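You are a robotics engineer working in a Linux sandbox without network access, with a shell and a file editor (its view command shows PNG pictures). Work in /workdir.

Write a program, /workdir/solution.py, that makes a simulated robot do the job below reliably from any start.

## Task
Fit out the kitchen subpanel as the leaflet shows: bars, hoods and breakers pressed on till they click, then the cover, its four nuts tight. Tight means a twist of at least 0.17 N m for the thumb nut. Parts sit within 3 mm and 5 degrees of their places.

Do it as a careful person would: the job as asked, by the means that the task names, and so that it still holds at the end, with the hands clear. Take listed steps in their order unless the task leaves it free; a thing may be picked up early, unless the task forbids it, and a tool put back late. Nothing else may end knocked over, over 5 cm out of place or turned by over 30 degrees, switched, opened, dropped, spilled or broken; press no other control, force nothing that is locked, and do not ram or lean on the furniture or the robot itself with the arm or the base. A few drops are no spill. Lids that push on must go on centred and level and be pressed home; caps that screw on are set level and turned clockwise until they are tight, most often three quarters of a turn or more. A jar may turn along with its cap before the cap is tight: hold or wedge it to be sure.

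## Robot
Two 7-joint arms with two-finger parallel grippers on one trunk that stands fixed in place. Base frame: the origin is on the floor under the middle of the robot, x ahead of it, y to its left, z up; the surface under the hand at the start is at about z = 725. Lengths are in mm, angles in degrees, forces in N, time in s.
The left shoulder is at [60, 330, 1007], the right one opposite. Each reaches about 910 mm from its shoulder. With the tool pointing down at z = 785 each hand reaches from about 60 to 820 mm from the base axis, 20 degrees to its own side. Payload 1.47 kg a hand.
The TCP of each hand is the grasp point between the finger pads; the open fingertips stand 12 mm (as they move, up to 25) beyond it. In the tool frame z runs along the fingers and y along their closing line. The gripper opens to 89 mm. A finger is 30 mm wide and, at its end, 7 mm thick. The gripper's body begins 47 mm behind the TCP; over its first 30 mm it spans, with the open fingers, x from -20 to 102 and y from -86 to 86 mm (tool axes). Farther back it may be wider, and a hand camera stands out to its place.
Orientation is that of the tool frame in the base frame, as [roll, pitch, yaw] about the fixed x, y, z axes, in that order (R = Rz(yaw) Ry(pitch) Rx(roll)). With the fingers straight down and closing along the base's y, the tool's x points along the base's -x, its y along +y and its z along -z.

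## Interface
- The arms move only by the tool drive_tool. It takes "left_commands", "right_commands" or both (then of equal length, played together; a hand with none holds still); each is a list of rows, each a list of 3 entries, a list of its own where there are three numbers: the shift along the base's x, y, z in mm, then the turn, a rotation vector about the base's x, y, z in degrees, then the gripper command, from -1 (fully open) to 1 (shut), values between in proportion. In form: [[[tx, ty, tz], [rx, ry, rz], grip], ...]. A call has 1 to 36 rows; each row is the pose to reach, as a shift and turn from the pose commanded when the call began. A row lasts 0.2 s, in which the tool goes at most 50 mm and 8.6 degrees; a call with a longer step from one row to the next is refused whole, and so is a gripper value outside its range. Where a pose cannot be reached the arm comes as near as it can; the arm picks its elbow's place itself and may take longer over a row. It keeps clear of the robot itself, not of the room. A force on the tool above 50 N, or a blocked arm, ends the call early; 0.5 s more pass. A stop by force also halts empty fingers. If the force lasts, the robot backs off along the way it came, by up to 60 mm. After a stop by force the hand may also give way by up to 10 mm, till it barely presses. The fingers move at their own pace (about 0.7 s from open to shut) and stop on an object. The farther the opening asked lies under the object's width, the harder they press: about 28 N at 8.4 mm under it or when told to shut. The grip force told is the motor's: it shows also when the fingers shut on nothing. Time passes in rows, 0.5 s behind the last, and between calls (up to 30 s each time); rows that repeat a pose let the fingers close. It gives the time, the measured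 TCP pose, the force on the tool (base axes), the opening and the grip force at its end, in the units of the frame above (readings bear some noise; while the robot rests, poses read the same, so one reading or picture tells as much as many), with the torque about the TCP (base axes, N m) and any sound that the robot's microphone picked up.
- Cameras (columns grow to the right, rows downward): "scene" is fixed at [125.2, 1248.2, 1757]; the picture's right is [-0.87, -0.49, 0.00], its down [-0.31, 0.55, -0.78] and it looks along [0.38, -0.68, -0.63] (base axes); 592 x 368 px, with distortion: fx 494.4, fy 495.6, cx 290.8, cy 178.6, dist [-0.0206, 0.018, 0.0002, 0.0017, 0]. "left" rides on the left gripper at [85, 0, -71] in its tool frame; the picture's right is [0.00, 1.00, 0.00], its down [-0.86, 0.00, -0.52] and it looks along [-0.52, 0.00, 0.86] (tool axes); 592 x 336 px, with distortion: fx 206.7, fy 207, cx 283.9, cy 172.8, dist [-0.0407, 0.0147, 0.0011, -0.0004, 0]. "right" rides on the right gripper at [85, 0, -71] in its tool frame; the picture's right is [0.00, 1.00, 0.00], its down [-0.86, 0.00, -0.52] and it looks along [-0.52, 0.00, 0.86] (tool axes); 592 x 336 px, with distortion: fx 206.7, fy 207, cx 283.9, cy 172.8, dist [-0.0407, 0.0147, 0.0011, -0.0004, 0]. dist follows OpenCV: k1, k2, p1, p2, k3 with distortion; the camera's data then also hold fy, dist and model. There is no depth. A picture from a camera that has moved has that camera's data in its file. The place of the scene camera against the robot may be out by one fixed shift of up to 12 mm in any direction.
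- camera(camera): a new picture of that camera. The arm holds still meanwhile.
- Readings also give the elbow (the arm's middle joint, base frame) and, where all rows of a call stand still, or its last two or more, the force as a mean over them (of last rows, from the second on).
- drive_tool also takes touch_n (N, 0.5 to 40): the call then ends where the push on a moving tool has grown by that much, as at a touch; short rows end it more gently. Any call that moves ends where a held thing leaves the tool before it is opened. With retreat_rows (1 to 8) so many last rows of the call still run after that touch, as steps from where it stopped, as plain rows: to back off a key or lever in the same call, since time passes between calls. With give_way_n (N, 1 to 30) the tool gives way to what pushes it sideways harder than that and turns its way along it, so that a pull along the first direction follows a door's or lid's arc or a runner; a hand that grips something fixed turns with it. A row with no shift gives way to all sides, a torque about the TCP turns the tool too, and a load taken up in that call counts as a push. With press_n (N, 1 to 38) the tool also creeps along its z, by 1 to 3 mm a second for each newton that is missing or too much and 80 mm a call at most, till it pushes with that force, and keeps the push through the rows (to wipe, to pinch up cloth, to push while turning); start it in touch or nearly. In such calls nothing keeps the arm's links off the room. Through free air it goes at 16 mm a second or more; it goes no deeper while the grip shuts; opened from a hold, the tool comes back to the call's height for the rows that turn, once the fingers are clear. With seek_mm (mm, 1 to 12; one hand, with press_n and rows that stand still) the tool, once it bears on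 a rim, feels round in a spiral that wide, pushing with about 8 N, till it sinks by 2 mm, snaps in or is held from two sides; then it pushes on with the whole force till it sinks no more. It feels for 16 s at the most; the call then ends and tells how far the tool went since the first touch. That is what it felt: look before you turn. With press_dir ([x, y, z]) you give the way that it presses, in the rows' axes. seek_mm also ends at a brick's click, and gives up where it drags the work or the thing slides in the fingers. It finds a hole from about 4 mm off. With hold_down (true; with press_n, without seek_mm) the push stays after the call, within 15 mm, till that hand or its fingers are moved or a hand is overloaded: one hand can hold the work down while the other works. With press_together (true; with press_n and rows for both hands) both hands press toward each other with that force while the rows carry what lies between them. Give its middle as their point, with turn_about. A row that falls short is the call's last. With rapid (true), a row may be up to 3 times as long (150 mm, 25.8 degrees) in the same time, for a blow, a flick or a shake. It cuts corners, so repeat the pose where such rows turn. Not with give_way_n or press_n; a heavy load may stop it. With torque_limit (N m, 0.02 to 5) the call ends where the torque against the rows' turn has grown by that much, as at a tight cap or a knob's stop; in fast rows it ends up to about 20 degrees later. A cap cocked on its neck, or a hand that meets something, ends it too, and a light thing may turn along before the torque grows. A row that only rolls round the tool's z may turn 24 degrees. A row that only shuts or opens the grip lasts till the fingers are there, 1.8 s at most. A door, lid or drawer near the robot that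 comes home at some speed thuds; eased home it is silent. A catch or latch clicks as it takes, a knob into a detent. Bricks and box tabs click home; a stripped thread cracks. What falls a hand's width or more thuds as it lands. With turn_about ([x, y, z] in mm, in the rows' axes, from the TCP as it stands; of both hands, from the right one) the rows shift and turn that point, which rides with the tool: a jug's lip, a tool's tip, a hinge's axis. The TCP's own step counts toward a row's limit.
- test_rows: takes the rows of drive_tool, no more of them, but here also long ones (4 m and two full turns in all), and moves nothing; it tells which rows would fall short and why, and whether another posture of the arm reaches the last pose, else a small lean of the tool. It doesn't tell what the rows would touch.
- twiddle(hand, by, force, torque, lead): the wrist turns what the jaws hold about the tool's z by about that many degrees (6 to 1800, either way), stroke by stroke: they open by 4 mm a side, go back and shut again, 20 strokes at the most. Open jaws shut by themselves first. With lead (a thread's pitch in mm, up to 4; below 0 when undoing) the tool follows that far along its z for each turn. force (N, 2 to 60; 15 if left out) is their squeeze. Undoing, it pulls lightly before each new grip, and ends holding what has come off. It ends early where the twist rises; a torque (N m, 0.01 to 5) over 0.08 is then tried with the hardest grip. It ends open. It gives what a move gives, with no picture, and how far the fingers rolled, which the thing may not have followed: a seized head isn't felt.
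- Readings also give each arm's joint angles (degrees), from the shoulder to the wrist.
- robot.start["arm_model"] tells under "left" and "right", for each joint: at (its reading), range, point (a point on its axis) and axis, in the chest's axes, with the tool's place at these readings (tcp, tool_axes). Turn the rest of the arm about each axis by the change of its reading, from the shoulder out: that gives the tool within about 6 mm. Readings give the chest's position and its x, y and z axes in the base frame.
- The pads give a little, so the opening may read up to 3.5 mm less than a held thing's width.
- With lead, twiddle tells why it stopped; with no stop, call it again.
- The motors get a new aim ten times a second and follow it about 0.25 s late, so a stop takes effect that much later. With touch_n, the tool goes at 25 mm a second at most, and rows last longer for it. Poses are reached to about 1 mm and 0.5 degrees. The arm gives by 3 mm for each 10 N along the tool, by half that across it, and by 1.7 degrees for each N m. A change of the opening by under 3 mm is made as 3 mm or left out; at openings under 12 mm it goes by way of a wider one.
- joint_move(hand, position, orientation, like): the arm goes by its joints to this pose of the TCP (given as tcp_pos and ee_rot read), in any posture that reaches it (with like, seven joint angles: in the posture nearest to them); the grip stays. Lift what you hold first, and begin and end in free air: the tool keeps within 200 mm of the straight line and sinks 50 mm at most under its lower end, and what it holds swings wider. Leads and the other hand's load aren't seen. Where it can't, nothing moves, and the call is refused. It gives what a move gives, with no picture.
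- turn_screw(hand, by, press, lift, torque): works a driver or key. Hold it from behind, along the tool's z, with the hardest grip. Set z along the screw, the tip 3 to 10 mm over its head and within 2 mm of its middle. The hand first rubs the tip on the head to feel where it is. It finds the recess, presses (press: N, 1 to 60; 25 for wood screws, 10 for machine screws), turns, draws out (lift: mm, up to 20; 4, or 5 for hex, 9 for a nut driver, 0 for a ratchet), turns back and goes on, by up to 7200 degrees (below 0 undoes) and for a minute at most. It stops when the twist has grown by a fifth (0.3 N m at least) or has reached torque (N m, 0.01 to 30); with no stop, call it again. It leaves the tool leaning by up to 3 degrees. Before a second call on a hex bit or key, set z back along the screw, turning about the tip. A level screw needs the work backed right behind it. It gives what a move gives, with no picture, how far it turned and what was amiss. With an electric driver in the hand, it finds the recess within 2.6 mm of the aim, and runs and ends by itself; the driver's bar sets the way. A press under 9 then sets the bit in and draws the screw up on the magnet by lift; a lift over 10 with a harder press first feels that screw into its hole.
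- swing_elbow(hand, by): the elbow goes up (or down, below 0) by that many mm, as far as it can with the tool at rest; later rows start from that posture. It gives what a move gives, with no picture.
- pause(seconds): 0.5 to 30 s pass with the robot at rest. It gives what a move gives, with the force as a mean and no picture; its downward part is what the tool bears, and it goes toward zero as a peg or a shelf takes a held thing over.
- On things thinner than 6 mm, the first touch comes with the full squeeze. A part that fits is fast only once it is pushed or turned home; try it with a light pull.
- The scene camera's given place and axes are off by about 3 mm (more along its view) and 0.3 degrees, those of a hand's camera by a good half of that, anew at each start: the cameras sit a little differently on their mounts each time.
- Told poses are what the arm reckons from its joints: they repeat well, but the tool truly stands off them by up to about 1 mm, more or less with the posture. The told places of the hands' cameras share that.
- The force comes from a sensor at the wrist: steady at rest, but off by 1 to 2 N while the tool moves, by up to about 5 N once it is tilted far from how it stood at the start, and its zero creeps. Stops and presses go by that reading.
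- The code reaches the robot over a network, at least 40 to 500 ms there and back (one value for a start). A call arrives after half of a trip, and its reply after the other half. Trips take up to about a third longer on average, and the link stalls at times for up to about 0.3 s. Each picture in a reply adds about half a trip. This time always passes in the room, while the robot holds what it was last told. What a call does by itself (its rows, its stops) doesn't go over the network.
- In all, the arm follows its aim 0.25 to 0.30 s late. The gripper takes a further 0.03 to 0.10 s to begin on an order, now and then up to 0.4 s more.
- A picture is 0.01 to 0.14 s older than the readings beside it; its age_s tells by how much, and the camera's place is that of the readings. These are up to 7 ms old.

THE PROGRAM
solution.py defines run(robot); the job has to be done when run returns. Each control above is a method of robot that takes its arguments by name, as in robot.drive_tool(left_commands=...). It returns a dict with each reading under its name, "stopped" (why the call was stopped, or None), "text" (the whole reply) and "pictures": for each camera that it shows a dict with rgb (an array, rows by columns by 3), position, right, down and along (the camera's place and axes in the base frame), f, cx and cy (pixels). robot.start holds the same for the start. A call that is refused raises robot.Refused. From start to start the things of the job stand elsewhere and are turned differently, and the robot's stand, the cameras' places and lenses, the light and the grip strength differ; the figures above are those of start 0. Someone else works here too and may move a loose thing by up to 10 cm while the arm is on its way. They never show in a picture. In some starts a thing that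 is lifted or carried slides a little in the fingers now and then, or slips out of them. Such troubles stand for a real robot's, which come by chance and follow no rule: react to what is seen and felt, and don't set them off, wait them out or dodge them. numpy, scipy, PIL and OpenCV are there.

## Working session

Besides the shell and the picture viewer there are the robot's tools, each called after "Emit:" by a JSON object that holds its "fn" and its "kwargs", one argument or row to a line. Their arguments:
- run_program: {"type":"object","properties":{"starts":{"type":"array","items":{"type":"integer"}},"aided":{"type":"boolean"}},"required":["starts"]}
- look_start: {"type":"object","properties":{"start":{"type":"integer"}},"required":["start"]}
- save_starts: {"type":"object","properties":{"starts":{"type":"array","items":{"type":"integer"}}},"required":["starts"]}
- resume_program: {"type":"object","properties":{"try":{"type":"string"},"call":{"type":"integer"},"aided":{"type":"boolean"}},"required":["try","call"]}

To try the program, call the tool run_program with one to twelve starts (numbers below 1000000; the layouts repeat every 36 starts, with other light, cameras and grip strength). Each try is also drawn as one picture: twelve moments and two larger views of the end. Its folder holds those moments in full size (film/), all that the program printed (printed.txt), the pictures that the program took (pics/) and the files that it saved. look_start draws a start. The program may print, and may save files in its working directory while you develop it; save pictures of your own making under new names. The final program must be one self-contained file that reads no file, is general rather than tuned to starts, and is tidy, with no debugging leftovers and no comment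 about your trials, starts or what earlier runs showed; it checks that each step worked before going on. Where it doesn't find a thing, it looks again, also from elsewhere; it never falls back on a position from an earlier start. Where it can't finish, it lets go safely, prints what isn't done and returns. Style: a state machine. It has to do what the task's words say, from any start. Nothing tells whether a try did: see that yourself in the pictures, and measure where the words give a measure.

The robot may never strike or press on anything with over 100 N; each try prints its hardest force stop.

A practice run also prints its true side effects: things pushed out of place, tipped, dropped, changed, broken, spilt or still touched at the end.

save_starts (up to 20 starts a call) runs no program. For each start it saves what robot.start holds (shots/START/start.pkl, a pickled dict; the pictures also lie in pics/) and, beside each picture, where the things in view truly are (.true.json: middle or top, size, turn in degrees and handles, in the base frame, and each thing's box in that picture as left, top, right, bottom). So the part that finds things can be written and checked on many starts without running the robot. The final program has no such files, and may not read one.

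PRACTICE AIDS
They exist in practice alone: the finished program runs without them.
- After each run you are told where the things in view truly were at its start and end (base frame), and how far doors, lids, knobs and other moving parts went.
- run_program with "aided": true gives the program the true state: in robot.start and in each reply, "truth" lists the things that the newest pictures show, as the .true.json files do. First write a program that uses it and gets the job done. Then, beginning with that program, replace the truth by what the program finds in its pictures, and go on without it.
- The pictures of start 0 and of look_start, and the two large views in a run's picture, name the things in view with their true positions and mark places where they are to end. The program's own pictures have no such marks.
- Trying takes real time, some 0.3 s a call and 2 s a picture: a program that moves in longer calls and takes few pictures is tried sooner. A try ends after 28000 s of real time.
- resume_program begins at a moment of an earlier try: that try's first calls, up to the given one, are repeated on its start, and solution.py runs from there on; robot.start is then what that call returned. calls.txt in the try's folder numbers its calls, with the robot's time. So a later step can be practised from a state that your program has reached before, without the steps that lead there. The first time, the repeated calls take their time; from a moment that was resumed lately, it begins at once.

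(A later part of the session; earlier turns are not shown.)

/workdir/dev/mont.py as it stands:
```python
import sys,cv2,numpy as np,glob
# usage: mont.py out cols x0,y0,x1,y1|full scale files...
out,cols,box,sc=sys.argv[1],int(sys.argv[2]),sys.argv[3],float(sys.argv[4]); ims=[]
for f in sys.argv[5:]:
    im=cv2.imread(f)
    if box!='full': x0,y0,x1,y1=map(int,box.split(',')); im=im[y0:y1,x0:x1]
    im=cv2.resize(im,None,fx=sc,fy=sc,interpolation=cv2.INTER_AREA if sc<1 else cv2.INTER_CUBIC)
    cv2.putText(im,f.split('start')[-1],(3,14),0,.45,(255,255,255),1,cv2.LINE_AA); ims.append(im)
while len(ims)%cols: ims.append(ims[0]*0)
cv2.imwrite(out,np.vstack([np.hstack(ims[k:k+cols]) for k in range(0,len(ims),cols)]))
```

Emit:
{"fn": "resume_program", "kwargs": {
  "try": "030_start48",
  "call": 447,
  "aided": true
}}

```text
start 48: the program ran to its end; ended at 2921 s after 948 calls; force stops 0; side effects: none; picture: runs/032_start48/film.png
truly, at the start (base frame, mm): subpanel enclosure middle [663.0, 119.0, 764.0], turned -89.0 degrees; panel cover middle [599.0, 494.0, 739.0], turned -61.0 degrees; neutral bar middle [520.0, 20.0, 734.0], turned -90.0 degrees; ground bar middle [519.0, 240.0, 736.0], turned -98.0 degrees; lug hood middle [596.0, -77.0, 734.0], turned 24.0 degrees; lug hood middle [430.0, -201.0, 734.0], turned 81.0 degrees; double breaker middle [781.0, -224.0, 750.0], turned 95.0 degrees; ground fault breaker middle [507.0, -287.0, 737.0], turned 53.0 degrees; single breaker middle [579.0, -172.0, 737.0], turned 148.0 degrees; single breaker middle [743.0, -379.0, 737.0], turned -86.0 degrees; ground fault breaker middle [680.0, -112.0, 737.0], turned -13.0 degrees; single breaker middle [622.0, -288.0, 737.0], turned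 -87.0 degrees; single breaker middle [563.0, -381.0, 737.0], turned 81.0 degrees; thumb nut middle [445.0, 178.0, 733.0], turned -138.0 degrees; thumb nut middle [428.0, -33.0, 733.0], turned 96.0 degrees; thumb nut middle [437.0, -150.0, 733.0], turned -26.0 degrees
truly, at the end (base frame, mm): subpanel enclosure middle [662.0, 118.0, 764.0], turned -89.0 degrees; panel cover middle [599.0, 494.0, 739.0], turned -61.0 degrees; neutral bar middle [715.0, 174.0, 770.0], turned 91.0 degrees; ground bar middle [716.0, 54.0, 770.0], turned 91.0 degrees; lug hood middle [602.0, 234.0, 771.0], turned 91.0 degrees; lug hood middle [650.0, 234.0, 771.0], turned -179.0 degrees; double breaker middle [627.0, 170.0, 775.0], turned -89.0 degrees; ground fault breaker middle [627.0, 132.0, 775.0], turned -89.0 degrees; single breaker middle [628.0, 82.0, 775.0], turned -89.0 degrees; single breaker middle [594.0, -198.0, 758.0], turned 147.0 degrees; ground fault breaker middle [628.0, 56.0, 775.0], turned -89.0 degrees; single breaker middle [627.0, 107.0, 775.0], turned -89.0 degrees; single breaker middle [628.0, 31.0, 775.0], turned -89.0 degrees; thumb nut middle [445.0, 178.0, 733.0], turned -138.0 degrees; thumb nut middle [428.0, -33.0, 733.0], turned 96.0 degrees; thumb nut middle [437.0, -150.0, 733.0], turned -26.0 degrees
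616 Not sure that every part has clicked home.
623 Setback in fish: the single breaker slipped out
801 Setback in choose: no way to go on with the single breaker
867 Setback in choose: no way to go on with the single breaker
933 Setback in choose: no way to go on with the single breaker
999 Setback in choose: no way to go on with the single breaker
1065 Setback in choose: no way to go on with the single breaker
1131 Setback in choose: no way to go on with the single breaker
1197 Setback in choose: no way to go on with the single breaker
1263 Setback in choose: no way to go on with the single breaker
1329 Setback in choose: no way to go on with the single breaker
1395 Setback in choose: no way to go on with the single breaker
1395 Not done: single breaker, cover, nut, nut, nut, nut
left: 6 t 2920.7 real 3130
```

```bash
cd /workdir; grep -E "^(PLAN|!!|   stray|strays)" runs/032_start48/log.txt | cut -c1-200 | head -14; awk '/^(61[7-9]|62[0-5]) /' runs/032_start48/log.txt | cut -c1-230; ls runs/032_start48/f*.jpg | head -5; python3 dev/mont.py /tmp/m.png 2 full 0.7 $(ls runs/032_start48/f*.jpg | head -6)
```

```text
   stray single breaker merit 0.50 [748.9 141.  769.6] err [-1.1  1.   9.6]
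strays [('single breaker', array([-21.7,  86. ,  44.6]), array([748.9, 141. , 769.6]), array([ 0. ,  0.3, -0.9]))] missing 0
!! Not sure that every part has clicked home.
PLAN single breaker left cost 17.4 w30 at [744.3 127.7 819.4] tilt 21 up [ 0.   0.3 -0.9] -> None [ 610.3 -158.3  825.5] tilt 21 up [ 0.   0.8 -0.6]
!! Setback in fish: the single breaker slipped out
   stray single breaker merit 0.48 [750.2 136.3 761.6] err [ 1.2 11.3  1.6]
   stray single breaker merit 0.28 [670.5 111.3 825.6] err [43.5  4.3 50.6]
strays [('single breaker', array([-17.3,  87.3,  36.6]), array([750.2, 136.3, 761.6]), array([-0.1, -0.1, -1. ]))] missing 0
PLAN single breaker left cost 17.7 w78 at [742.3 137.6 791. ] tilt 15 up [-0.1 -0.1 -1. ] -> None [ 602.2 -169.4  799.1] tilt 34 up [-0.  -0.6 -0.8]
   stray single breaker merit 0.32 [745.1  33.4 763.8] err [117.1 -48.6 -11.2]
   stray single breaker merit 0.26 [669.7 118.8 817.8] err [42.7 11.8 42.8]
strays [] missing 1
PLAN single breaker right cost 11.1 w76 at [ 549.9 -395.3  747.1] tilt 0 up [1. 0. 0.] -> HO [520.  -23.7 846.3] g2 [ 5.   0.  71.4] (87.39999999999998, -35, 16) [629.2  25.5 812.4] tilt 0 up [0. 0. 1
!! Setback in choose: no way to go on with the single breaker
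617 t1093 l drive19  [399.3 581.2 940.3] F [ 0.4 -0.2 -0.2] T [0.05, 0.04, 0.0] o 0.0 q [-25, -7, -10, 129, -1, 57, -35] stops so far: 1
619 t1101 l drive16  [726.6 108.1 884.2] F [ 0.6 -0.3 -0.1] T [0.07, 0.06, 0.05] o 42.0 q [16, 47, 12, 66, -32, 63, -51] stops so far: 1
620 t1105 l drive15 {'touch_n': 4.0} [744.7 127.7 819.4] F [ 0.4 -0.3 -0.2] T [0.06, 0.03, 0.03] o 42.0 q [15, 53, 10, 66, -34, 56, -51] stops so far: 1
621 t1106 l drive1  [744.5 127.7 819.5] F [-0.1 -0.5 -0.1] T [0.09, 0.06, 0.05] o 27.2 q [15, 53, 10, 65, -33, 57, -51] stops so far: 1
622 t1107 l drive4 {'give_way_n': 1} [744.5 127.7 819.5] F [ 0.1 -0.5 -0.2] T [0.09, 0.08, 0.05] o 27.2 q [15, 53, 10, 65, -33, 57, -51] stops so far: 1
623 t1110 l drive15 {'touch_n': 9} [745.2 127.8 865.2] F [ 0.  -0.5 -0.2] T [0.09, -0.02, 0.03] o 0.0 q [15, 50, 11, 64, -32, 61, -53] stops so far: 1 | stopped in row 10 (left hand): the held thing left the tool; the commanded po
624 t1111 l drive1  [745.2 127.8 865.3] F [ 0.4 -0.2 -0.5] T [0.06, 0.03, 0.03] o 0.0 q [15, 50, 11, 63, -32, 61, -53] stops so far: 1
625 t1112 l drive1  [745.2 127.8 865.3] F [ 0.4 -0.2 -0.5] T [0.06, 0.02, 0.03] o 40.0 q [15, 50, 11, 63, -32, 61, -53] stops so far: 1
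runs/032_start48/f0459_single.jpg
runs/032_start48/f0678_single.jpg
runs/032_start48/f0690_single.jpg
runs/032_start48/f0754_single.jpg
runs/032_start48/f0766_single.jpg
```

View /tmp/m.png

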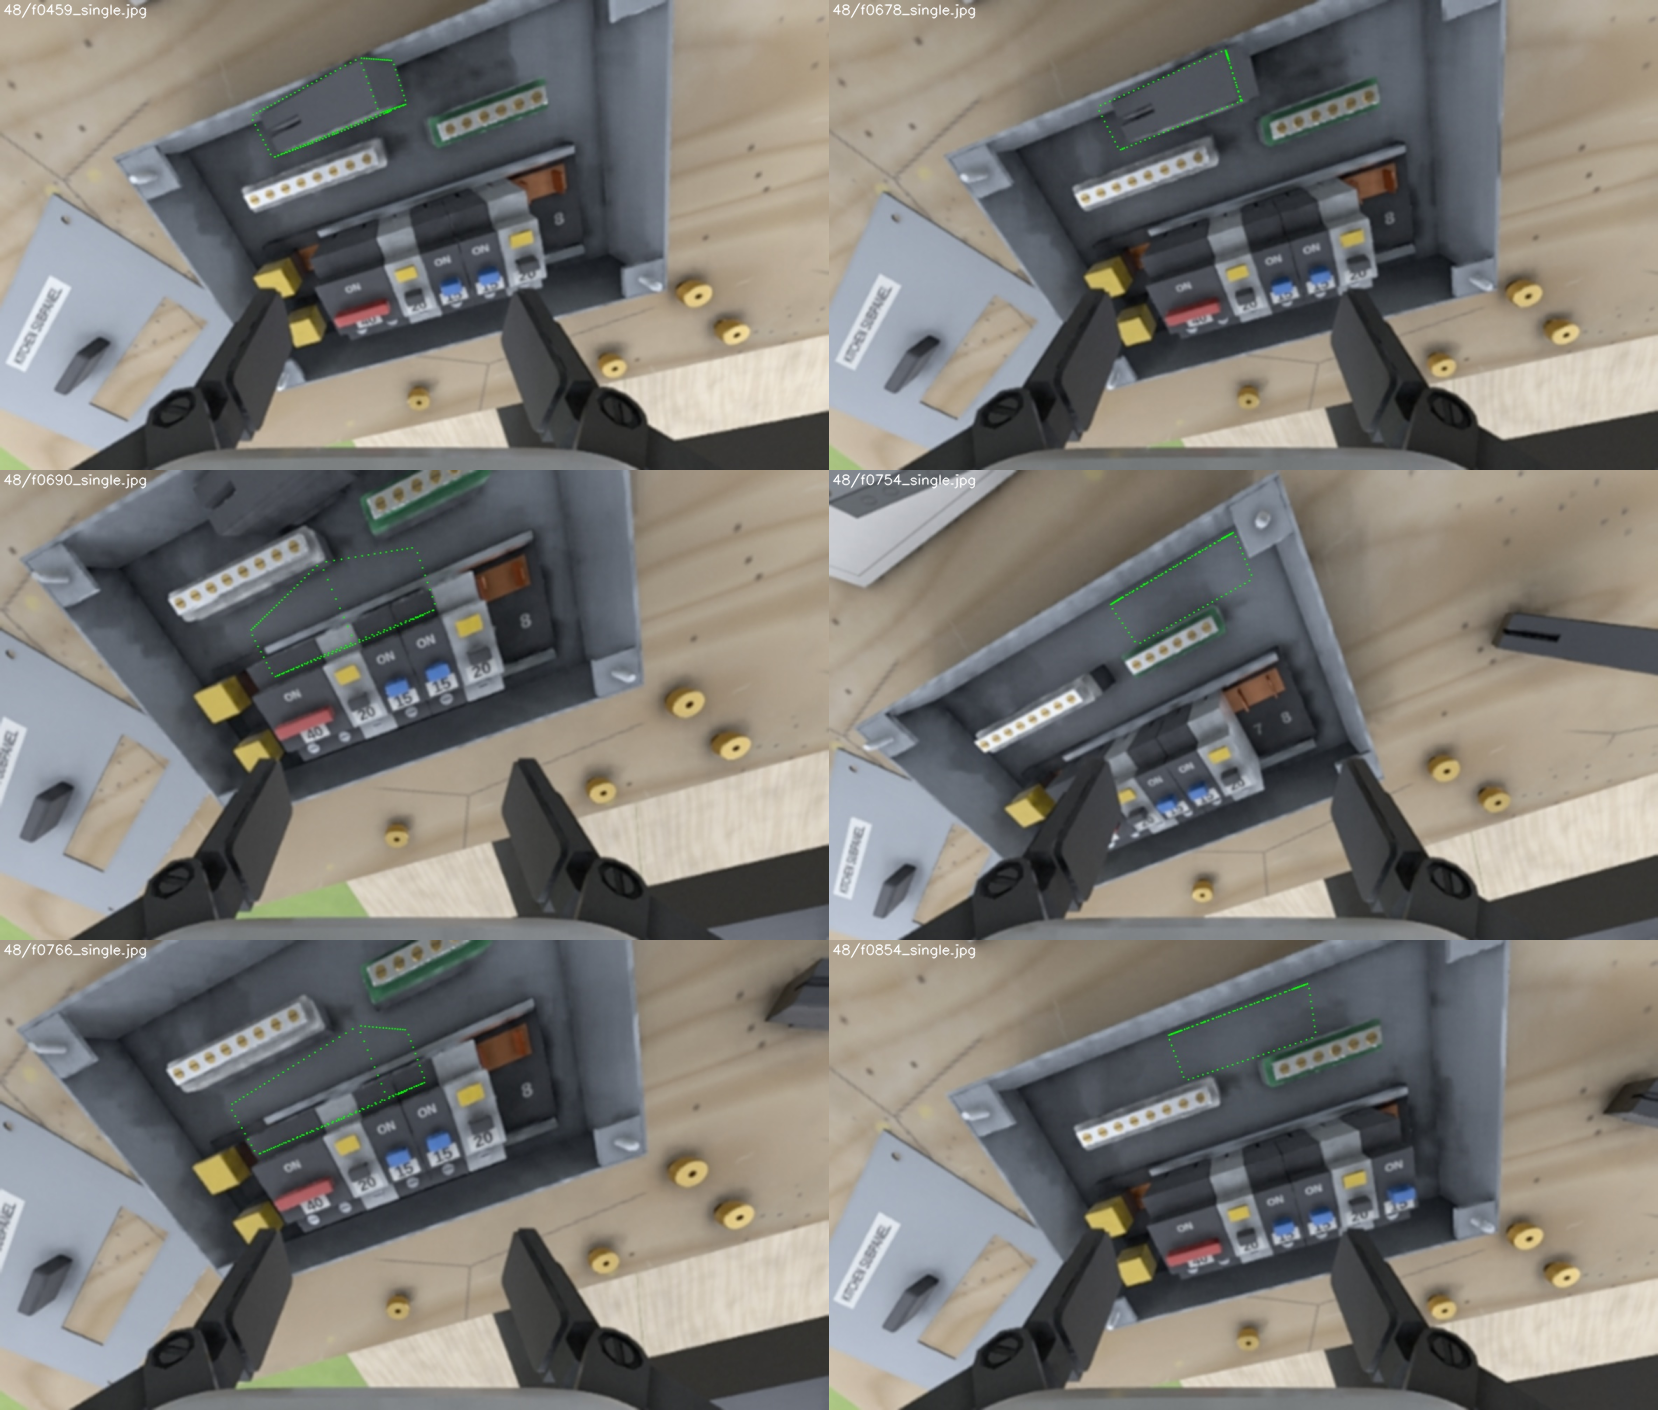

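```bash
cd /workdir; wc -l src/*.py; cat src/p2.py
```

```text
   183 src/p1.py
   319 src/p2.py
   474 src/p3.py
   239 src/p4.py
   343 src/p5.py
   537 src/p6.py
  2095 total
# ---------------------------------------------------------------- the things of the job

COLOURS = ("black", "grey", "dull", "metal", "green", "yellow", "brass", "blue", "red", "wood")
BLACK = COLOURS.index("black")
UPRIGHT, UPSIDE_DOWN = (0, 0, 0), (180, 0, 0)
X_DOWN, X_UP, Y_UP, Y_DOWN = (0, 90, 0), (0, -90, 0), (90, 0, 0), (-90, 0, 0)


@dataclass
class Solid:
    """A box or an upright cylinder. `edges` tells which of its edges show well: all, upper, top or none."""
    x: tuple
    y: tuple
    z: tuple
    colour: str = None
    edges: str = "all"
    weight: float = 1.0
    round: bool = False

    @property
    def span(self):
        return np.sort(np.array([self.x, self.y, self.z], float))

    @property
    def flat(self):
        return np.ptp(self.z) < 0.5

    def holds(self, points):
        low, high = self.span.T
        inside = ((points > low) & (points < high)).all(1)
        if self.round:
            inside &= norm(points[:, :2] - (low + high)[:2] / 2, axis=1) < (high - low)[0] / 2
        return inside


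@dataclass
class Pinch:
    """Two faces to hold a thing by: their axis, their places on it, and points to aim the fingertips at.

    lean: how far the hand may lean while it fits the thing, if the pinch serves for that.
    """
    axis: int
    span: tuple
    aims: list
    lean: float = -1


@dataclass
class Grasp:
    """The tool's pose in a thing's frame, and the thing's width between the fingers."""
    pose: np.ndarray
    width: float
    cost: float = 0.0
    fits: bool = False


def about(middle, half):
    return middle - half, middle + half


def peg(x, y, radius, z, colour=None, edges="top", weight=1.0):
    return Solid(about(x, radius), about(y, radius), z, colour, edges, weight, True)


def cells(low, high, step):
    count = max(1, round((high - low) / step))
    return low + (np.arange(count) + 0.5) * (high - low) / count


class Shape:
    """A model of solids with its origin in the middle of its foot.

    rests: the turns in which it can lie; symmetry: how often it repeats round its z; colour: its main
    colour; push: the height at which fingertips press it home, and their opening; match: the share
    of its area that has to show the right colour.
    """

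    DIRECTIONS = np.stack([np.cos(2.39996 * np.arange(120)), np.sin(2.39996 * np.arange(120)), np.zeros(120)], 1)
    DIRECTIONS[:, 2] = np.tan(np.arcsin(cells(-1, 1, 2 / 120)))
    DIRECTIONS /= norm(DIRECTIONS, axis=1)[:, None]

    def __init__(self, name, colour, solids, step, rests=(UPRIGHT,), symmetry=1, pinches=(), push=None, match=0.65):
        self.name, self.colour, self.solids, self.step = name, colour, solids, step
        self.symmetry, self.pinches, self.push, self.match = symmetry, pinches, push, match
        bodies = [solid for solid in solids if not solid.flat]
        self.boxes = Boxes.spanning([solid.span for solid in bodies])
        self.tints = [COLOURS.index(solid.colour or "metal") for solid in bodies]
        slimming = [np.ptp(solid.x) * 0.11 * solid.round * (X + Y) + 0.15 for solid in bodies]
        self.cores = self.boxes.grown(-np.array(slimming))
        spans = np.array([solid.span for solid in solids if solid.colour])
        self.bounds = Boxes.spanning([np.stack([spans[..., 0].min(0), spans[..., 1].max(0)], 1)])
        self.middle = self.bounds.poses[0, :3, 3]
        self.radius = norm(self.bounds.halves)
        self.small, self.large = self.radius < 30, self.radius > 100
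        self.berth = 6 if self.large else 12 if self.small else 24
        self.rests = frame(rests) @ shift(-self.middle)
        self.rests[:, 2, 3] += BENCH - Boxes.spanning(spans).lowest(self.rests)
        self.turns = spin(np.arange(symmetry) * 360 / symmetry)

    def holds(self, points):
        return np.any([solid.holds(points) for solid in self.solids], 0)

    def settled(self, pose):
        """The pose with the shape resting on the bench."""
        rests = (self.rests[:, None] @ self.turns).reshape(-1, 4, 4)
        rest = rests[(rests[:, 2, :3] @ pose[2, :3]).argmax()]
        turn = pose @ inverse(rest)
        angle = heading(turn[:2, 0] + turn[1::-1, 1] * (1, -1))
        return frame(angle * Z, apply(pose, self.middle) * (X + Y)) @ rest

    def joined(self, part, at):
        """This shape with a part fitted at a place."""
        solids = [replace(solid, x=at[0] + solid.span[0], y=at[1] + solid.span[1], z=at[2] + solid.span[2])
                  for solid in part.solids]
        return Shape(self.name, part.colour if part.large else self.colour, self.solids + solids, self.step)

    @cached_property
    def grasps(self):
        """The ways to hold it, from all sides of each pinch."""
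        grasps = []
        for pinch in self.pinches:
            width, across = np.ptp(pinch.span), np.eye(3)[pinch.axis]
            first = from_axes(np.cross(across, np.roll(across, 1)), np.roll(across, 1), (0, 0, 0))
            turns = frame(np.multiply.outer(np.arange(0, 360, 15), across)) @ first
            poses = np.array([shift(aim + across * (np.mean(pinch.span) - across @ aim)) @ backed(turns @ spin(flip), back)
                              for aim in pinch.aims for flip in (0, 180)
                              for back in fingertip(width) - np.array([-4, 0, 4, 7])]).reshape(-1, 4, 4)
            pads = [grid(steps(14, 2), [side * (width / 2 - 1.5)], fingertip(width) - np.arange(1.5, 32, 2))
                    for side in (1, -1)]
            for pose in poses[gripper(width + 3, width + 14).gap(poses, self.boxes) > 1.2]:
                touching = [pad[self.holds(apply(pose, pad))] for pad in pads]
                area = 4 * min(map(len, touching))
                if area >= 48:
                    lever = norm((apply(inverse(pose), self.middle) - touching[0].mean(0))[[0, 2]])
                    cost = 250 / area + lever / 25 + abs(touching[0][:, 0].mean()) / 10
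                    grasps.append(Grasp(pose, width, cost, tilt_of(pose) < pinch.lean + 0.5))
        return grasps

    @cached_property
    def skin(self):
        """Samples of the surface: points, normals, colours, and their area as seen from each direction."""
        rows = []
        for solid in filter(lambda solid: solid.colour, self.solids):
            span = solid.span
            size = np.ptp(span, axis=1)
            step = min(self.step, np.sort(size)[1] / 2) if solid.weight > 1 else self.step
            tail = solid.weight, COLOURS.index(solid.colour)
            for axis, side in itertools.product(range(3), (0, 1)):
                if (solid.flat and (axis, side) != (2, 1)) or (solid.round and axis < 2):
                    continue
                points = grid(*[span[k, side:side + 1] if k == axis else cells(*span[k], step) for k in range(3)])
                normal, area = np.eye(3)[axis] * (2 * side - 1), size.prod() / size[axis] / len(points)
                rows += [(*point, *normal, area, *tail) for point in points[solid.holds(points - 0.01 * normal)]]
            if solid.round and not solid.flat:
                wall = grid(cells(0, 2 * np.pi, 2 * step / size[0]), cells(*span[2], step))
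                for angle, z in wall:
                    normal = np.array([np.cos(angle), np.sin(angle), 0])
                    point = span.mean(1) * (X + Y) + normal * size[0] / 2 + z * Z
                    rows.append((*point, *normal, np.pi * size[0] * size[2] / len(wall), *tail))
        rows = np.array(rows, np.float32)
        rows = rows[~self.holds(rows[:, :3] + 0.05 * rows[:, 3:6])]
        points, normals = rows[:, :3], rows[:, 3:6]
        visible = np.array([~self.cores.hide(1e4 * direction, points) | (normals @ direction < 0.15)
                            for direction in self.DIRECTIONS])
        return points, normals, rows[:, 8], visible * rows[:, 6] * rows[:, 7]

    @cached_property
    def edges(self):
        """Samples of the edges: points and directions."""
        points, directions, step = [], [], self.step / 2
        for solid in filter(lambda solid: solid.edges != "none", self.solids):
            span = solid.span
            if solid.round:
                radius = np.ptp(solid.x) / 2
                angle = cells(0, 2 * np.pi, min(0.5, step / radius))
                out = np.stack([np.cos(angle), np.sin(angle), 0 * angle], 1)
                for z in span[2] if solid.edges == "all" else span[2, 1:]:
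                    points.append(span.mean(1) * (X + Y) + radius * out + z * Z)
                    directions.append(np.cross(Z, out))
                continue
            for axis, ends in itertools.product(range(3), itertools.product((0, 1), (0, 1))):
                across = [k for k in range(3) if k != axis]
                top = axis < 2 and ends[1]
                wanted = top or solid.edges == "all" or (solid.edges == "upper" and axis == 2)
                if not wanted or (solid.flat and not top) or np.ptp(span[axis]) < 4:
                    continue
                line = np.tile(cells(span[axis, 0] + 0.7, span[axis, 1] - 0.7, step)[:, None], 3)
                line[:, across] = span[across, ends]
                probes = Boxes.CORNERS[::2, :2] @ np.eye(3)[across] * 0.3
                line = line[solid.flat | (sum(self.holds(line + probe) for probe in probes) % 2 == 1)]
                points.append(line)
                directions.append(np.tile(np.eye(3)[axis], (len(line), 1)))
        return np.concatenate(points), np.concatenate(directions)

    @cached_property
    def edges_seen(self):
        """Which samples of the edges show from each direction."""
        return np.array([~self.cores.hide(1e4 * direction, self.edges[0]) for direction in self.DIRECTIONS])


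def breaker(name, colour, width, controls):
    side = about(0, width / 2)
    solids = [Solid(side, (-38, 38), (0, 46), colour), Solid(side, (-22, 22), (46, 58), colour), *controls]
    pinches = [Pinch(1, (-22, 22), [(x, 0, 52) for x in (0, -5, 5)], 30), Pinch(1, (-38, 38), [(0, 0, 14), (0, 0, 28)]),
               Pinch(0, side, [(0, 0, 34)]), Pinch(2, (0, 46), [(0, -40, 0), (0, 40, 0)])]
    return Shape(name, colour, solids, 6, (UPRIGHT, X_UP, X_DOWN, Y_UP, Y_DOWN), 1, pinches, (46, 54))


def bar(name, colour, length, screws):
    half = length / 2
    solids = [Solid((-half, half), (-9, 9), (0, 14), colour), Solid((4 - half, half - 4), (-5, 5), (14, 21), "metal")]
    solids += [peg(x, 0, 2.9, (21, 22)) for x in cells(5 - half, half - 5, (length - 10) / screws)]
    solids += [Solid((6 - half, half - 6), (-4, 4), (21, 21.3), None, "none")]
    middle, ends = [(x, 0, 7) for x in (0, -12, 12)], [(x, 0, 7) for x in (8 - half, half - 8)]
    pinches = [Pinch(1, (-9, 9), middle, 15), Pinch(1, (-9, 9), ends), Pinch(1, (-5, 5), [(0, 0, 15.5)], 0),
               Pinch(2, (0, 22), middle[:1] + ends)] + [Pinch(0, (-half, half), [(0, 0, 7)])] * (length < 76)
    return Shape(name, colour, solids, 4, (UPRIGHT, Y_UP), 2, pinches, (22, 0), 0.45)


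def enclosure():
    solids = [Solid((-157.3, 157.3), (-102.3, 102.3), (0, 3), "black", "none"),
              Solid((-130, 128), (-80, 10), (3, 15.5), "black", "none"),
              Solid((-100, 125), (-23, -3), (15.5, 17), "red", "none", 3)]
    for side in (1, -1):
        solids += [Solid((-160, 160), (side * 102.3, side * 105), (0, 65), "dull", "upper"),
                   Solid((side * 157.3, side * 160), (-102.3, 102.3), (0, 65), "dull", "upper")]
    for x, y in STUDS:
        a, b = np.sign([x, y])
        solids += [Solid((a * 130, a * 157.3), (b * 74.5, b * 102.3), (62, 65), "grey", "top"), peg(x, y, 3, (65, 77.5))]
    for x, y in LUGS:
        solids += [Solid(about(x, 11), about(y, 11), (3, 35.5), "black", "none"),
                   Solid(about(x, 8), about(y, 8), (35.5, 50.5), "grey", "top")]
    for x, half, pins in POSTS:
        solids += [Solid(about(x, half), about(53, 9), (3, 34), "black", "top"),
                   peg(x - pins, 53, 3, (34, 43)), peg(x + pins, 53, 3, (34, 43))]
    solids += [Solid((-77.9, 125.3), about(y, 2.4), (3, 26), "dull", "top") for y in (7.7, -77.7)]
    solids += [Solid(about(slot(k), 0.8), about(-12.5, 8), (17, 31), "red", "top") for k in range(1, 9)]
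    return Shape("enclosure", "black", solids, 12)


def cover():
    solids = [Solid((-160, 160), y, (0, 2), "grey", "top") for y in ((-105, -58.5), (-11.4, 105))]
    solids += [Solid(x, (-58.5, -11.4), (0, 2), "grey", "top") for x in ((-160, -79.6), (126.8, 160))]
    solids += [Solid((-35, 35), (4.1, 18.1), (2, 28), "black", "none", 2), Solid((-75, 75), (60, 80), (2, 2.2))]
    solids += [peg(x, y, 3.6, (2, 2.1)) for x, y in STUDS]
    pinches = [Pinch(1, (4.1, 18.1), [(0, 0, 10)], 15), Pinch(0, (-35, 35), [(0, 11.1, 10)], 15)]
    return Shape("cover", "grey", solids, 12, pinches=pinches)


def slot(number):
    return -65.0 + 25.4 * (number - 1)


STUDS = [(-143, -88), (143, 88), (143, -88), (-143, 88)]
LUGS = [(-116, -11), (-116, -59)]
POSTS = [(-55, 50, 35), (65, 36, 22)]
LABEL = Solid((-9, 9), (-20, -11), (58, 58.2), "grey", "top", 2)
ENCLOSURE, COVER = enclosure(), cover()
LEAFLET = Shape("leaflet", "grey", [Solid((-211, 211), (0, 3), (0, 302), "grey"),
                                    Solid((-211, 211), (3, 150), (0, 302), None, "none")], 16, [(-30, 0, 0)], match=0.1)
NEUTRAL_BAR, GROUND_BAR = bar("neutral bar", "grey", 100, 8), bar("ground bar", "green", 72, 6)
SINGLE = breaker("single breaker", "black", 24.7, [Solid((-6, 6), (-9, -1), (58, 67), "blue", "all", 4), LABEL])
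DOUBLE = breaker("double breaker", "black", 50.1, [Solid((-19, 19), (-9, -1), (58, 67), "red", "all", 4), LABEL])
GROUND_FAULT = breaker("ground fault breaker", "grey", 24.7, [
    Solid((-6, 6), (-9, -1), (58, 67), "black", "all", 4), Solid((-6.5, 6.5), (8, 17), (58, 60.5), "yellow", "top", 4)])
BREAKERS = SINGLE, DOUBLE, GROUND_FAULT
HOOD = Shape("hood", "yellow", [Solid((-11.5, 11.5), (-11.5, 11.5), (0, 19), "yellow")], 4, (UPRIGHT, X_UP, UPSIDE_DOWN), 4,
             [Pinch(1, (-11.5, 11.5), [(x, 0, 10) for x in (0, -7, 7)], 15), Pinch(1, (-11.5, 11.5), grid([0, -7, 7], [0], [3, 16])),
              Pinch(2, (0, 19), [(0, 0, 0)])], (19, 0))
NUT = Shape("nut", "brass", [peg(0, 0, 11.55, (6, 16), "brass", "all"), peg(0, 0, 7, (0, 6), "brass", "all"),
                             peg(0, 0, 3.2, (16, 16.1)), peg(0, 0, 3.2, (-0.1, 0))],
            3, (UPRIGHT, (0, -50, 0), X_UP, UPSIDE_DOWN), 12,
            [Pinch(1, (-12, 12), [(0, 0, 11)], 0), Pinch(1, (-12, 12), grid([-10, -3.5, 3.5, 10], [0], [6, 10, 16])),
             Pinch(2, (0, 16), [(0, 0, 0)])])

# The leaflet's steps: each part with the place of its foot in the enclosure.
STEPS = [
    [(NEUTRAL_BAR, (POSTS[0][0], 53, 34)), (GROUND_BAR, (POSTS[1][0], 53, 34))],
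    [(HOOD, (x, y, 35.5)) for x, y in LUGS],
    [(DOUBLE, (slot(1.5), -35, 16))],
    [(GROUND_FAULT, (slot(k), -35, 16)) for k in (3, 6)],
    [(SINGLE, (slot(k), -35, 16)) for k in (4, 5, 7, 8)],
    [(COVER, (0, 0, 63.5))],
    [(NUT, (x, y, 65.5)) for x, y in STUDS],
]


@dataclass(eq=False)
class Thing:
    """A thing of the job, with its pose while that is known. It is astray if it has fallen onto other things."""
    shape: Shape
    pose: np.ndarray = None
    astray: bool = False

    @property
    def middle(self):
        return apply(self.pose, self.shape.middle)

    @property
    def rests(self):
        """The poses in which to put it down.

        A stray is only turned a little toward the nearest rest. A nut that lies upside down can't be taken
        with much lean, so it is let go on the edge of its rim, from where it tips onto its side.
        """
        if self.astray:
            turn = turn_of(self.shape.settled(self.pose) @ inverse(self.pose))
            poses = frame([unit(turn) * min(norm(turn), 30)]) @ shift(-self.middle) @ self.pose
        elif self.shape is NUT and self.pose[2, 2] < -0.9:
            poses = frame([(0, -105, 0), UPSIDE_DOWN]) @ shift(-self.shape.middle)
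        else:
            return self.shape.rests
        return raised(poses, BENCH - self.shape.bounds.lowest(poses))


def boxes_of(things, kind="boxes"):
    return sum((getattr(thing.shape, kind).at(thing.pose) for thing in things if thing.pose is not None), Boxes())
```

```bash
cd /workdir; sed -n 1,420p src/p6.py
```

```text
# ---------------------------------------------------------------- the job

VIEWPOINTS = [
    {"right": [(415, -330), (665, -330), (665, -80), (415, -80)],
     "left": [(415, 660), (665, 660), (665, 420), (665, 170), (415, 170), (415, 420)]},
    {"right": [(540, -420), (740, -200), (540, -200), (540, 40)], "left": [(540, 540), (740, 300), (540, 300)]},
]
TAKEN = (3, 0.5, 0.5, 0.2, 0.3, 0.2), grid(steps(5, 1), [0], [0], [0], [0], [0])
CARRIED = (0.6, 0.5, 4, 0.2, 1.5, 0.2), grid([0], [0], np.arange(-3, 13), [0], steps(9, 1.5), [0])
THREAD = 6
SEATED = 5
TWIST = 0.28
MOST_SETBACKS = 9
MOST_PLANS = 25


class Job:
    """The state machine: each state is a method that does its step and returns the next state."""

    def __init__(self, robot):
        self.refusal = robot.Refused
        readings = dict(robot.start)
        self.hands = [Hand(robot, name, readings) for name in HANDS]
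        self.hands[0].other, self.hands[1].other = reversed(self.hands)
        self.panel, self.leaflet = Thing(ENCLOSURE), Thing(LEAFLET)
        self.loose = [Thing(shape) for step in STEPS for shape, _ in step]
        self.steps = [list(step) for step in STEPS]
        self.area = self.plan = self.lost = None
        self.failures, self.misses, self.blocked, self.stops, self.snapped = [], [], [], [], []
        self.setbacks = self.plans = self.awaited = 0
        self.outdated = False

    def run(self):
        state = self.survey
        while state:
            state = self.step(state)

    def step(self, state):
        try:
            return state()
        except (Setback, self.refusal) as trouble:
            print(f"Setback in {state.__name__}: {trouble}")
            self.setbacks += 1
            if state in (self.give_up, self.finish):
                return None
            return self.recover if self.setbacks <= MOST_SETBACKS else self.give_up

    @property
    def things(self):
        return [self.panel, self.leaflet, *self.loose]

    @property
    def missing(self):
        return [thing for thing in self.things if thing.pose is None]

    @property
    def holder(self):
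        return next((hand for hand in self.hands if hand.load), None)

    @property
    def popped(self):
        """How many of the pressed-on parts are out of their catches, going by the clicks and pops that were heard."""
        return max(len(self.snapped) - sum(hand.clicks for hand in self.hands), 0)

    # ---- moving and looking

    def travel(self, hand, goal):
        obstacles = boxes_of([self.leaflet]) + hand.other.body.at(hand.other.pose)
        hand.follow(hand.route(hand.pose, goal, obstacles), 25 if hand.load else 40)
        if hand.load and not hand.holds(hand.grasp.width):
            raise Setback(f"the {hand.load.shape.name} slipped out")

    def park(self, hand):
        if norm(hand.pose[:3, 3] - hand.home[:3, 3]) > 20:
            self.travel(hand, hand.home)
        if (np.abs(hand.reading("joint angles")).take([0, 2]) > (100, 30)).any():
            hand.unwind()

    def hover(self, hand, tool):
        """Brings the hand over a pose, clear of everything on the bench."""
        self.park(hand.other)
        self.travel(hand, raised(tool, max(CARRY_HEIGHT - hand.body.lowest(tool), 0)))

    def descend(self, hand, tool):
        """Lines the hand up over a pose and lowers it; gives the height left where something was in the way."""
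        lined_up = raised(tool, max(hand.pose[2, 3] - tool[2, 3] - 3, 0))
        touched = hand.feel(lined_up, tool)
        return hand.pose[2, 3] - tool[2, 3] if touched else 0.0

    def rise(self, hand):
        height = CARRY_HEIGHT - hand.body.lowest(hand.pose)
        if height > 1:
            hand.move(raised(hand.pose, height))

    def work_loose(self, hand):
        """Lifts a load gently from among other things, trying the freest ways first; tells whether it came."""
        ways = 70 * unit(grid(steps(1, 0.5), steps(1, 0.5), [1.2]))
        paths = shift(np.linspace(ways / 12, ways, 12)) @ hand.pose
        gaps = hand.body.gap(paths, Planner(self).obstacles(hand.load), 4).reshape(12, -1)
        ways = ways[np.argsort(-gaps.min(0) - gaps.mean(0) - ways[:, 2] / 8)]
        hand.sag = MOST_SLIDE
        return any(not hand.feel(shift(way) @ hand.pose, force=9) for way in (ways[0], -70 * hand.pose[:3, 2], *ways[1:4]))

    def relocate(self, thing, view):
        """Refines the pose of a thing on the bench; tells whether the view shows it about where it was."""
        others = [other for other in self.things if other is not thing]
        tries = level_moves(5, 1, steps(2, 1) * np.degrees(1.5 / thing.shape.radius))
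        pose, met = align(thing.shape, thing.pose, [view], boxes_of(others, "cores"), LYING, tries=tries)
        matcher = Matcher([view], boxes_of(others))
        gain, seen, _ = matcher.score(thing.shape, pose[None], [view])[:, 0]
        if met < 0.3 or gain < -0.1 * seen:
            return False
        thing.pose = matcher.right_way_round(thing.shape, thing.shape.settled(pose), [view], 100)
        return True

    def measure_grasp(self, hand, view, freedom):
        """Measures how the load sits in the fingers: off their middle when just taken, or slid down when carried."""
        part, tool = hand.load, hand.pose
        blockers = boxes_of([self.panel], "cores") if freedom is TAKEN else Boxes()
        if blockers.hide(view.eye, apply(part.pose, part.shape.edges[0])).mean() > 0.5:
            return False
        pose, met = align(part.shape, part.pose, [view], blockers, freedom[0], tool[:3, :3], freedom[1])
        turned = not np.allclose(Matcher([view], blockers).right_way_round(part.shape, pose, [view], 200), pose)
        if turned or met < (0.5 if part.shape is NUT else 0.25):
            return False
        hand.hold(part, replace(hand.grasp, pose=inverse(pose) @ tool))
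        return True

    def check_grasp(self, hand, view):
        if not self.measure_grasp(hand, view, CARRIED):
            raise Setback(f"the {hand.load.shape.name} doesn't sit in the fingers as it should")

    def check_panel(self, view):
        if not self.relocate(self.panel, view):
            raise Setback("the enclosure is not where it was")

    def look_over_bench(self, viewpoints):
        views = []
        for hand in self.hands[::-1]:
            self.park(hand.other)
            hand.aim_fingers(FULLY_OPEN)
            shots = []
            for x, y in viewpoints[hand.name]:
                self.travel(hand, upright_tool((x, y, 945), 0, 31))
                shots.append(hand.shoot())
            if hand.wood is None:
                hand.offset = np.median([OpenFingers.camera_offset(picture, tool) for picture, tool, _ in shots], 0)
                hand.wood = np.median([np.log(rgb[0] / rgb[2]) for rgb in (hand.view(*shot).bench + 5 for shot in shots)])
            views += [hand.view(*shot) for shot in shots]
        return views

    def look_closely(self, place):
        """Views from six points over a place."""
        views = []
        eyes = apply(place, [(-100, -45, 0), (0, -45, 0), (100, -45, 0), (100, 45, 0), (0, 45, 0), (-100, 45, 0)])
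        hand = min(self.hands, key=lambda hand: norm(eyes - hand.shoulder, axis=1).max())
        self.park(hand.other)
        hand.aim_fingers(FULLY_OPEN)
        for eye in eyes:
            outward = (eye - hand.shoulder) * (X + Y)
            at = hand.shoulder * (X + Y) + unit(outward) * np.clip(norm(outward) - 50, 340, EASY_REACH - 15) + 885 * Z
            self.travel(hand, upright_tool(at, heading(outward), 8))
            views.append(hand.look())
        return views

    def fingertips_on(self, shape, seat, side):
        """The tool's pose with its fingertips on a part in its seat."""
        top, opening = shape.push
        return self.panel.pose @ shift(seat) @ upright_tool((0, 0, top + fingertip(opening)), side)

    def press_home(self, hand, tool, clicks):
        """Presses with the fingertips, unless the part stands proud of its seat; tells whether it did."""
        hand.feel(raised(tool, 25), raised(tool, -3))
        while hand.pose[2, 3] > tool[2, 3] + SEATED:
            if not hand.sinks(8):
                return False
        hand.press(47, clicks)
        return True

    def ways_on(self):
        """Plans for the next move, from the most careful on. A part that can't be taken as usual counts as astray."""
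        for graze in (0, 2):
            yield Planner(self, graze).next_move(self.steps)
        wanted = [thing for thing in self.loose if thing.pose is not None and thing.shape in dict(self.steps[0])]
        stuck = [thing for thing in self.loose if thing.astray] or wanted
        for thing in stuck:
            thing.astray = True
        for graze in (2, 4):
            yield Planner(self, graze).next_move(self.steps)
        yield Planner(self).shove(stuck)
        for graze in (0, 4):
            yield Planner(self, graze).drag(stuck)

    # ---- states

    def survey(self):
        """Looks over the bench with both hands, and again from elsewhere while anything is missing."""
        views, last_pose = [], self.panel.pose
        for hand in self.hands:
            hand.unwind()
        for viewpoints in VIEWPOINTS:
            views += self.look_over_bench(viewpoints)
            for thing in self.panel, *self.loose:
                thing.pose, thing.astray = None, False
            detect([self.panel], [], views)
            if self.panel.pose is None:
                self.panel.pose = last_pose
            detect(self.missing, [self.panel, self.leaflet], views)
            if not self.missing:
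                break
        if self.panel.pose is None or self.leaflet.pose is None:
            raise Setback("not found: " + ", ".join(thing.shape.name for thing in self.missing))
        if self.area is None:
            corners = boxes_of([self.panel, *self.loose]).corners().reshape(-1, 3)[:, :2]
            self.area = np.array([corners.min(0), corners.max(0)])
        self.blocked, self.outdated = [], False
        return self.search if self.missing else self.choose

    def search(self):
        """Looks for a part that has fallen into the enclosure, or onto other things near where it was lost."""
        lost = self.lost or self.panel
        thing = max(self.missing, key=lambda thing: (thing.shape is lost.shape, thing.shape.radius))
        known = [other for other in self.things if other.pose is not None]
        best = 0.35
        for place in self.panel.pose, shift(lost.middle):
            backdrops = [Backdrop(view, known) for view in self.look_closely(place)]
            merit, pose = find_stray(thing.shape, backdrops, boxes_of(known), place, self.misses)
            if merit > best:
                best, thing.pose, thing.astray = merit, pose, True
            if best > 0.8:
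                break
        return self.choose

    def choose(self):
        """Plans the next move: a part toward its seat, or the enclosure into reach."""
        if not self.steps:
            return self.finish
        if self.outdated:
            return self.survey
        for hand in self.hands:
            self.park(hand)
        if self.popped:
            return self.press_again
        self.plans += 1
        if self.plans > MOST_PLANS:
            return self.give_up
        self.plan = next(filter(None, self.ways_on()), None)
        if not self.plan:
            self.misses = []
            raise Setback(f"no way to go on with the {self.steps[0][0][0].name}")
        return self.fish if self.plan.thing.astray else self.pick

    def pick(self):
        plan = self.plan
        hand, thing, width = plan.hand, plan.thing, plan.grasp.width
        thing.pose = plan.pose
        if plan.seat:
            plan.goal = inverse(self.panel.pose) @ plan.goal
        if plan.seat and thing.shape is COVER:
            hand.aim_fingers(width + PLAY)
            self.hover(hand, self.panel.pose @ plan.goal @ plan.grasp.pose)
            self.check_panel(hand.look())
        hand.aim_fingers(width + PLAY if width else 0)
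        self.hover(hand, thing.pose @ plan.grasp.pose)
        if not self.relocate(thing, hand.look()):
            raise Setback(f"the {thing.shape.name} is not where it was")
        if norm(thing.middle - apply(plan.pose, thing.shape.middle)) > 7 or thing.pose[:3, 1] @ plan.pose[:3, 1] < 0:
            return self.choose
        tool = thing.pose @ plan.grasp.pose
        self.failures.append((hand, tool))
        if self.descend(hand, tool) > 3:
            raise Setback(f"something is in the way at the {thing.shape.name}")
        if not width:
            return self.drag
        hand.set_fingers(0)
        if not hand.holds(width):
            hand.set_fingers(width + PLAY)
            raise Setback(f"the fingers missed the {thing.shape.name}")
        self.failures.pop()
        hand.hold(thing, replace(plan.grasp, pose=plan.grasp.pose @ shift((inverse(tool) @ hand.pose)[:3, 3] * (X + Z))))
        if thing is self.panel:
            return self.pull
        self.measure_grasp(hand, hand.look(), TAKEN)
        return self.put_down if not plan.seat else self.insert if plan.site is None else self.hand_over

    def fish(self):
        """Takes a stray part as it comes between the fingers, and lifts it gently in case it is caught."""
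        plan = self.plan
        hand, thing, width = plan.hand, plan.thing, plan.grasp.width
        tool, self.outdated = thing.pose @ plan.grasp.pose, True
        self.failures.append((hand, tool))
        hand.aim_fingers(width + PLAY if width else 0)
        self.hover(hand, backed(tool, 70))
        touched = hand.feel(backed(tool, 70), tool)
        if norm(hand.pose[:3, 3] - tool[:3, 3]) > 12:
            hand.move(backed(tool, 70))
            raise Setback(f"something is in the way at the fallen {thing.shape.name}")
        if not width:
            return self.drag
        if touched:
            hand.bear(4, 3)
        hand.set_fingers(0)
        hand.stay(4, give_way_n=1)
        tool, opening = hand.pose, hand.reading("opening")
        hand.hold(thing, Grasp(inverse(thing.pose) @ tool, opening + 1))
        if opening < 6 or not self.work_loose(hand):
            hand.feel(tool)
            hand.let_go(6)
            hand.move(backed(tool, 70))
            self.misses.append(apply(plan.pose, thing.shape.middle))
            raise Setback(f"the fallen {thing.shape.name} doesn't come out")
        return self.put_down

    def drag(self):
        plan, hand = self.plan, self.plan.hand
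        if not hand.feel(raised(hand.pose, -22)):
            raise Setback(f"the fingertips missed the {plan.thing.shape.name}")
        goal = shift((plan.goal - plan.pose)[:3, 3]) @ hand.pose
        hand.drive(subdivided([hand.pose, goal], 4), press_n=8, press_dir=[0, 0, -1])
        hand.move(backed(hand.pose, 40))
        self.rise(hand)
        return self.survey

    def pull(self):
        hand = self.holder
        goal = shift((self.plan.goal - self.plan.pose)[:3, 3]) @ hand.pose
        hand.drive(subdivided([hand.pose, goal], 4.8), touch_n=30)
        hand.stay(4, give_way_n=1)
        hand.let_go()
        self.rise(hand)
        self.check_panel(hand.look())
        return self.choose

    def hand_over(self):
        plan, giver = self.plan, self.holder
        taker, part, width = giver.other, giver.load, plan.second.width
        self.travel(giver, plan.site @ giver.grasp.pose)
        self.check_grasp(giver, giver.look())
        taker.aim_fingers(width + PLAY)
        self.travel(taker, backed(part.pose @ plan.second.pose, 130))
        taker.move(backed(part.pose @ plan.second.pose, 60))
        try:
            tries = grid(steps(3, 1), steps(3, 1), steps(3, 1), [0], [0], [0])
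            pose, met = align(part.shape, part.pose, [taker.look()], Boxes(), (2, 2, 2, 0.5, 1.5, 0.5), giver.pose[:3, :3], tries)
            if met < 0.25:
                raise Setback(f"the {part.shape.name} is not seen in the other hand")
            tool = pose @ plan.second.pose
            if taker.feel(backed(tool, 52), tool):
                raise Setback("the hands touched")
            taker.set_fingers(0)
            if not taker.holds(width):
                raise Setback(f"the fingers missed the {part.shape.name}")
        except Setback:
            taker.set_fingers(width + PLAY)
            taker.move(backed(taker.pose, 70))
            raise
        giver.let_go()
        taker.hold(part, plan.second)
        self.measure_grasp(taker, taker.look(), TAKEN)
        giver.move(backed(giver.pose, 110))
        return self.insert

    def put_down(self):
        hand = self.holder
        part, goal = hand.load, self.plan.goal
        self.hover(hand, goal @ hand.grasp.pose)
        seen = not part.astray and self.measure_grasp(hand, hand.look(), CARRIED)
        if self.descend(hand, raised(goal @ hand.grasp.pose, -8 if seen else -MOST_SLIDE)) > 18 and seen:
            self.blocked.append(part.middle)
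            raise Setback(f"something lies where the {part.shape.name} was to go")
        hand.let_go()
        part.pose = part.shape.settled(part.pose)
        self.stops.append(part.middle)
        self.outdated |= not (seen and np.allclose(goal[2], self.plan.pose[2], atol=0.5))
        self.rise(hand)
        return self.choose

    def insert(self):
        """Lowers the held part into its seat, feeling round for it where it catches."""
        hand, goal = self.holder, self.plan.goal
        part = hand.load
        heights = np.arange(4, 90, 2)
        near = part.shape.boxes.gap(raised(goal, heights), self.panel.shape.boxes, 4) < 3.5
        entry = heights[near].max(initial=4) + 4
        crowded = gripper(hand.grasp.width).gap(goal @ hand.grasp.pose, self.panel.shape.boxes)[0] < 0.5
        end, slack = (THREAD, 3.3) if part.shape is NUT else (DROP * crowded, SEATED)

        def tool(height):
            return raised(self.panel.pose @ goal @ hand.grasp.pose, height)

        def height():
            return (inverse(self.panel.pose) @ part.pose)[2, 3] - goal[2, 3]

        def seated():
            return height() < end + slack and part.pose[2, 2] > np.cos(np.radians(6))

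        def sight():
            view = hand.look()
            self.check_grasp(hand, view)
            if part.shape is not COVER:
                self.check_panel(view)

        self.hover(hand, tool(0))
        self.awaited = hand.clicks + 1
        sight()
        if self.descend(hand, tool(entry)):
            raise Setback(f"something is in the way of the {part.shape.name}")
        for _ in range(5):
            sight()
            self.descend(hand, tool(end if crowded else end - 2.5))
            while not seated() and hand.sinks(6):
                pass
            if not seated() and not crowded:
                hand.bear(10, seek_mm=4)
                if part.shape is NUT:
                    self.check_grasp(hand, hand.look())
            if seated():
                return self.screw if part.shape is NUT else self.lay if part.shape is COVER else self.push if crowded else self.press
            hand.move(raised(hand.pose, entry - height()))
        raise Setback(f"the {part.shape.name} doesn't go into its seat")
```

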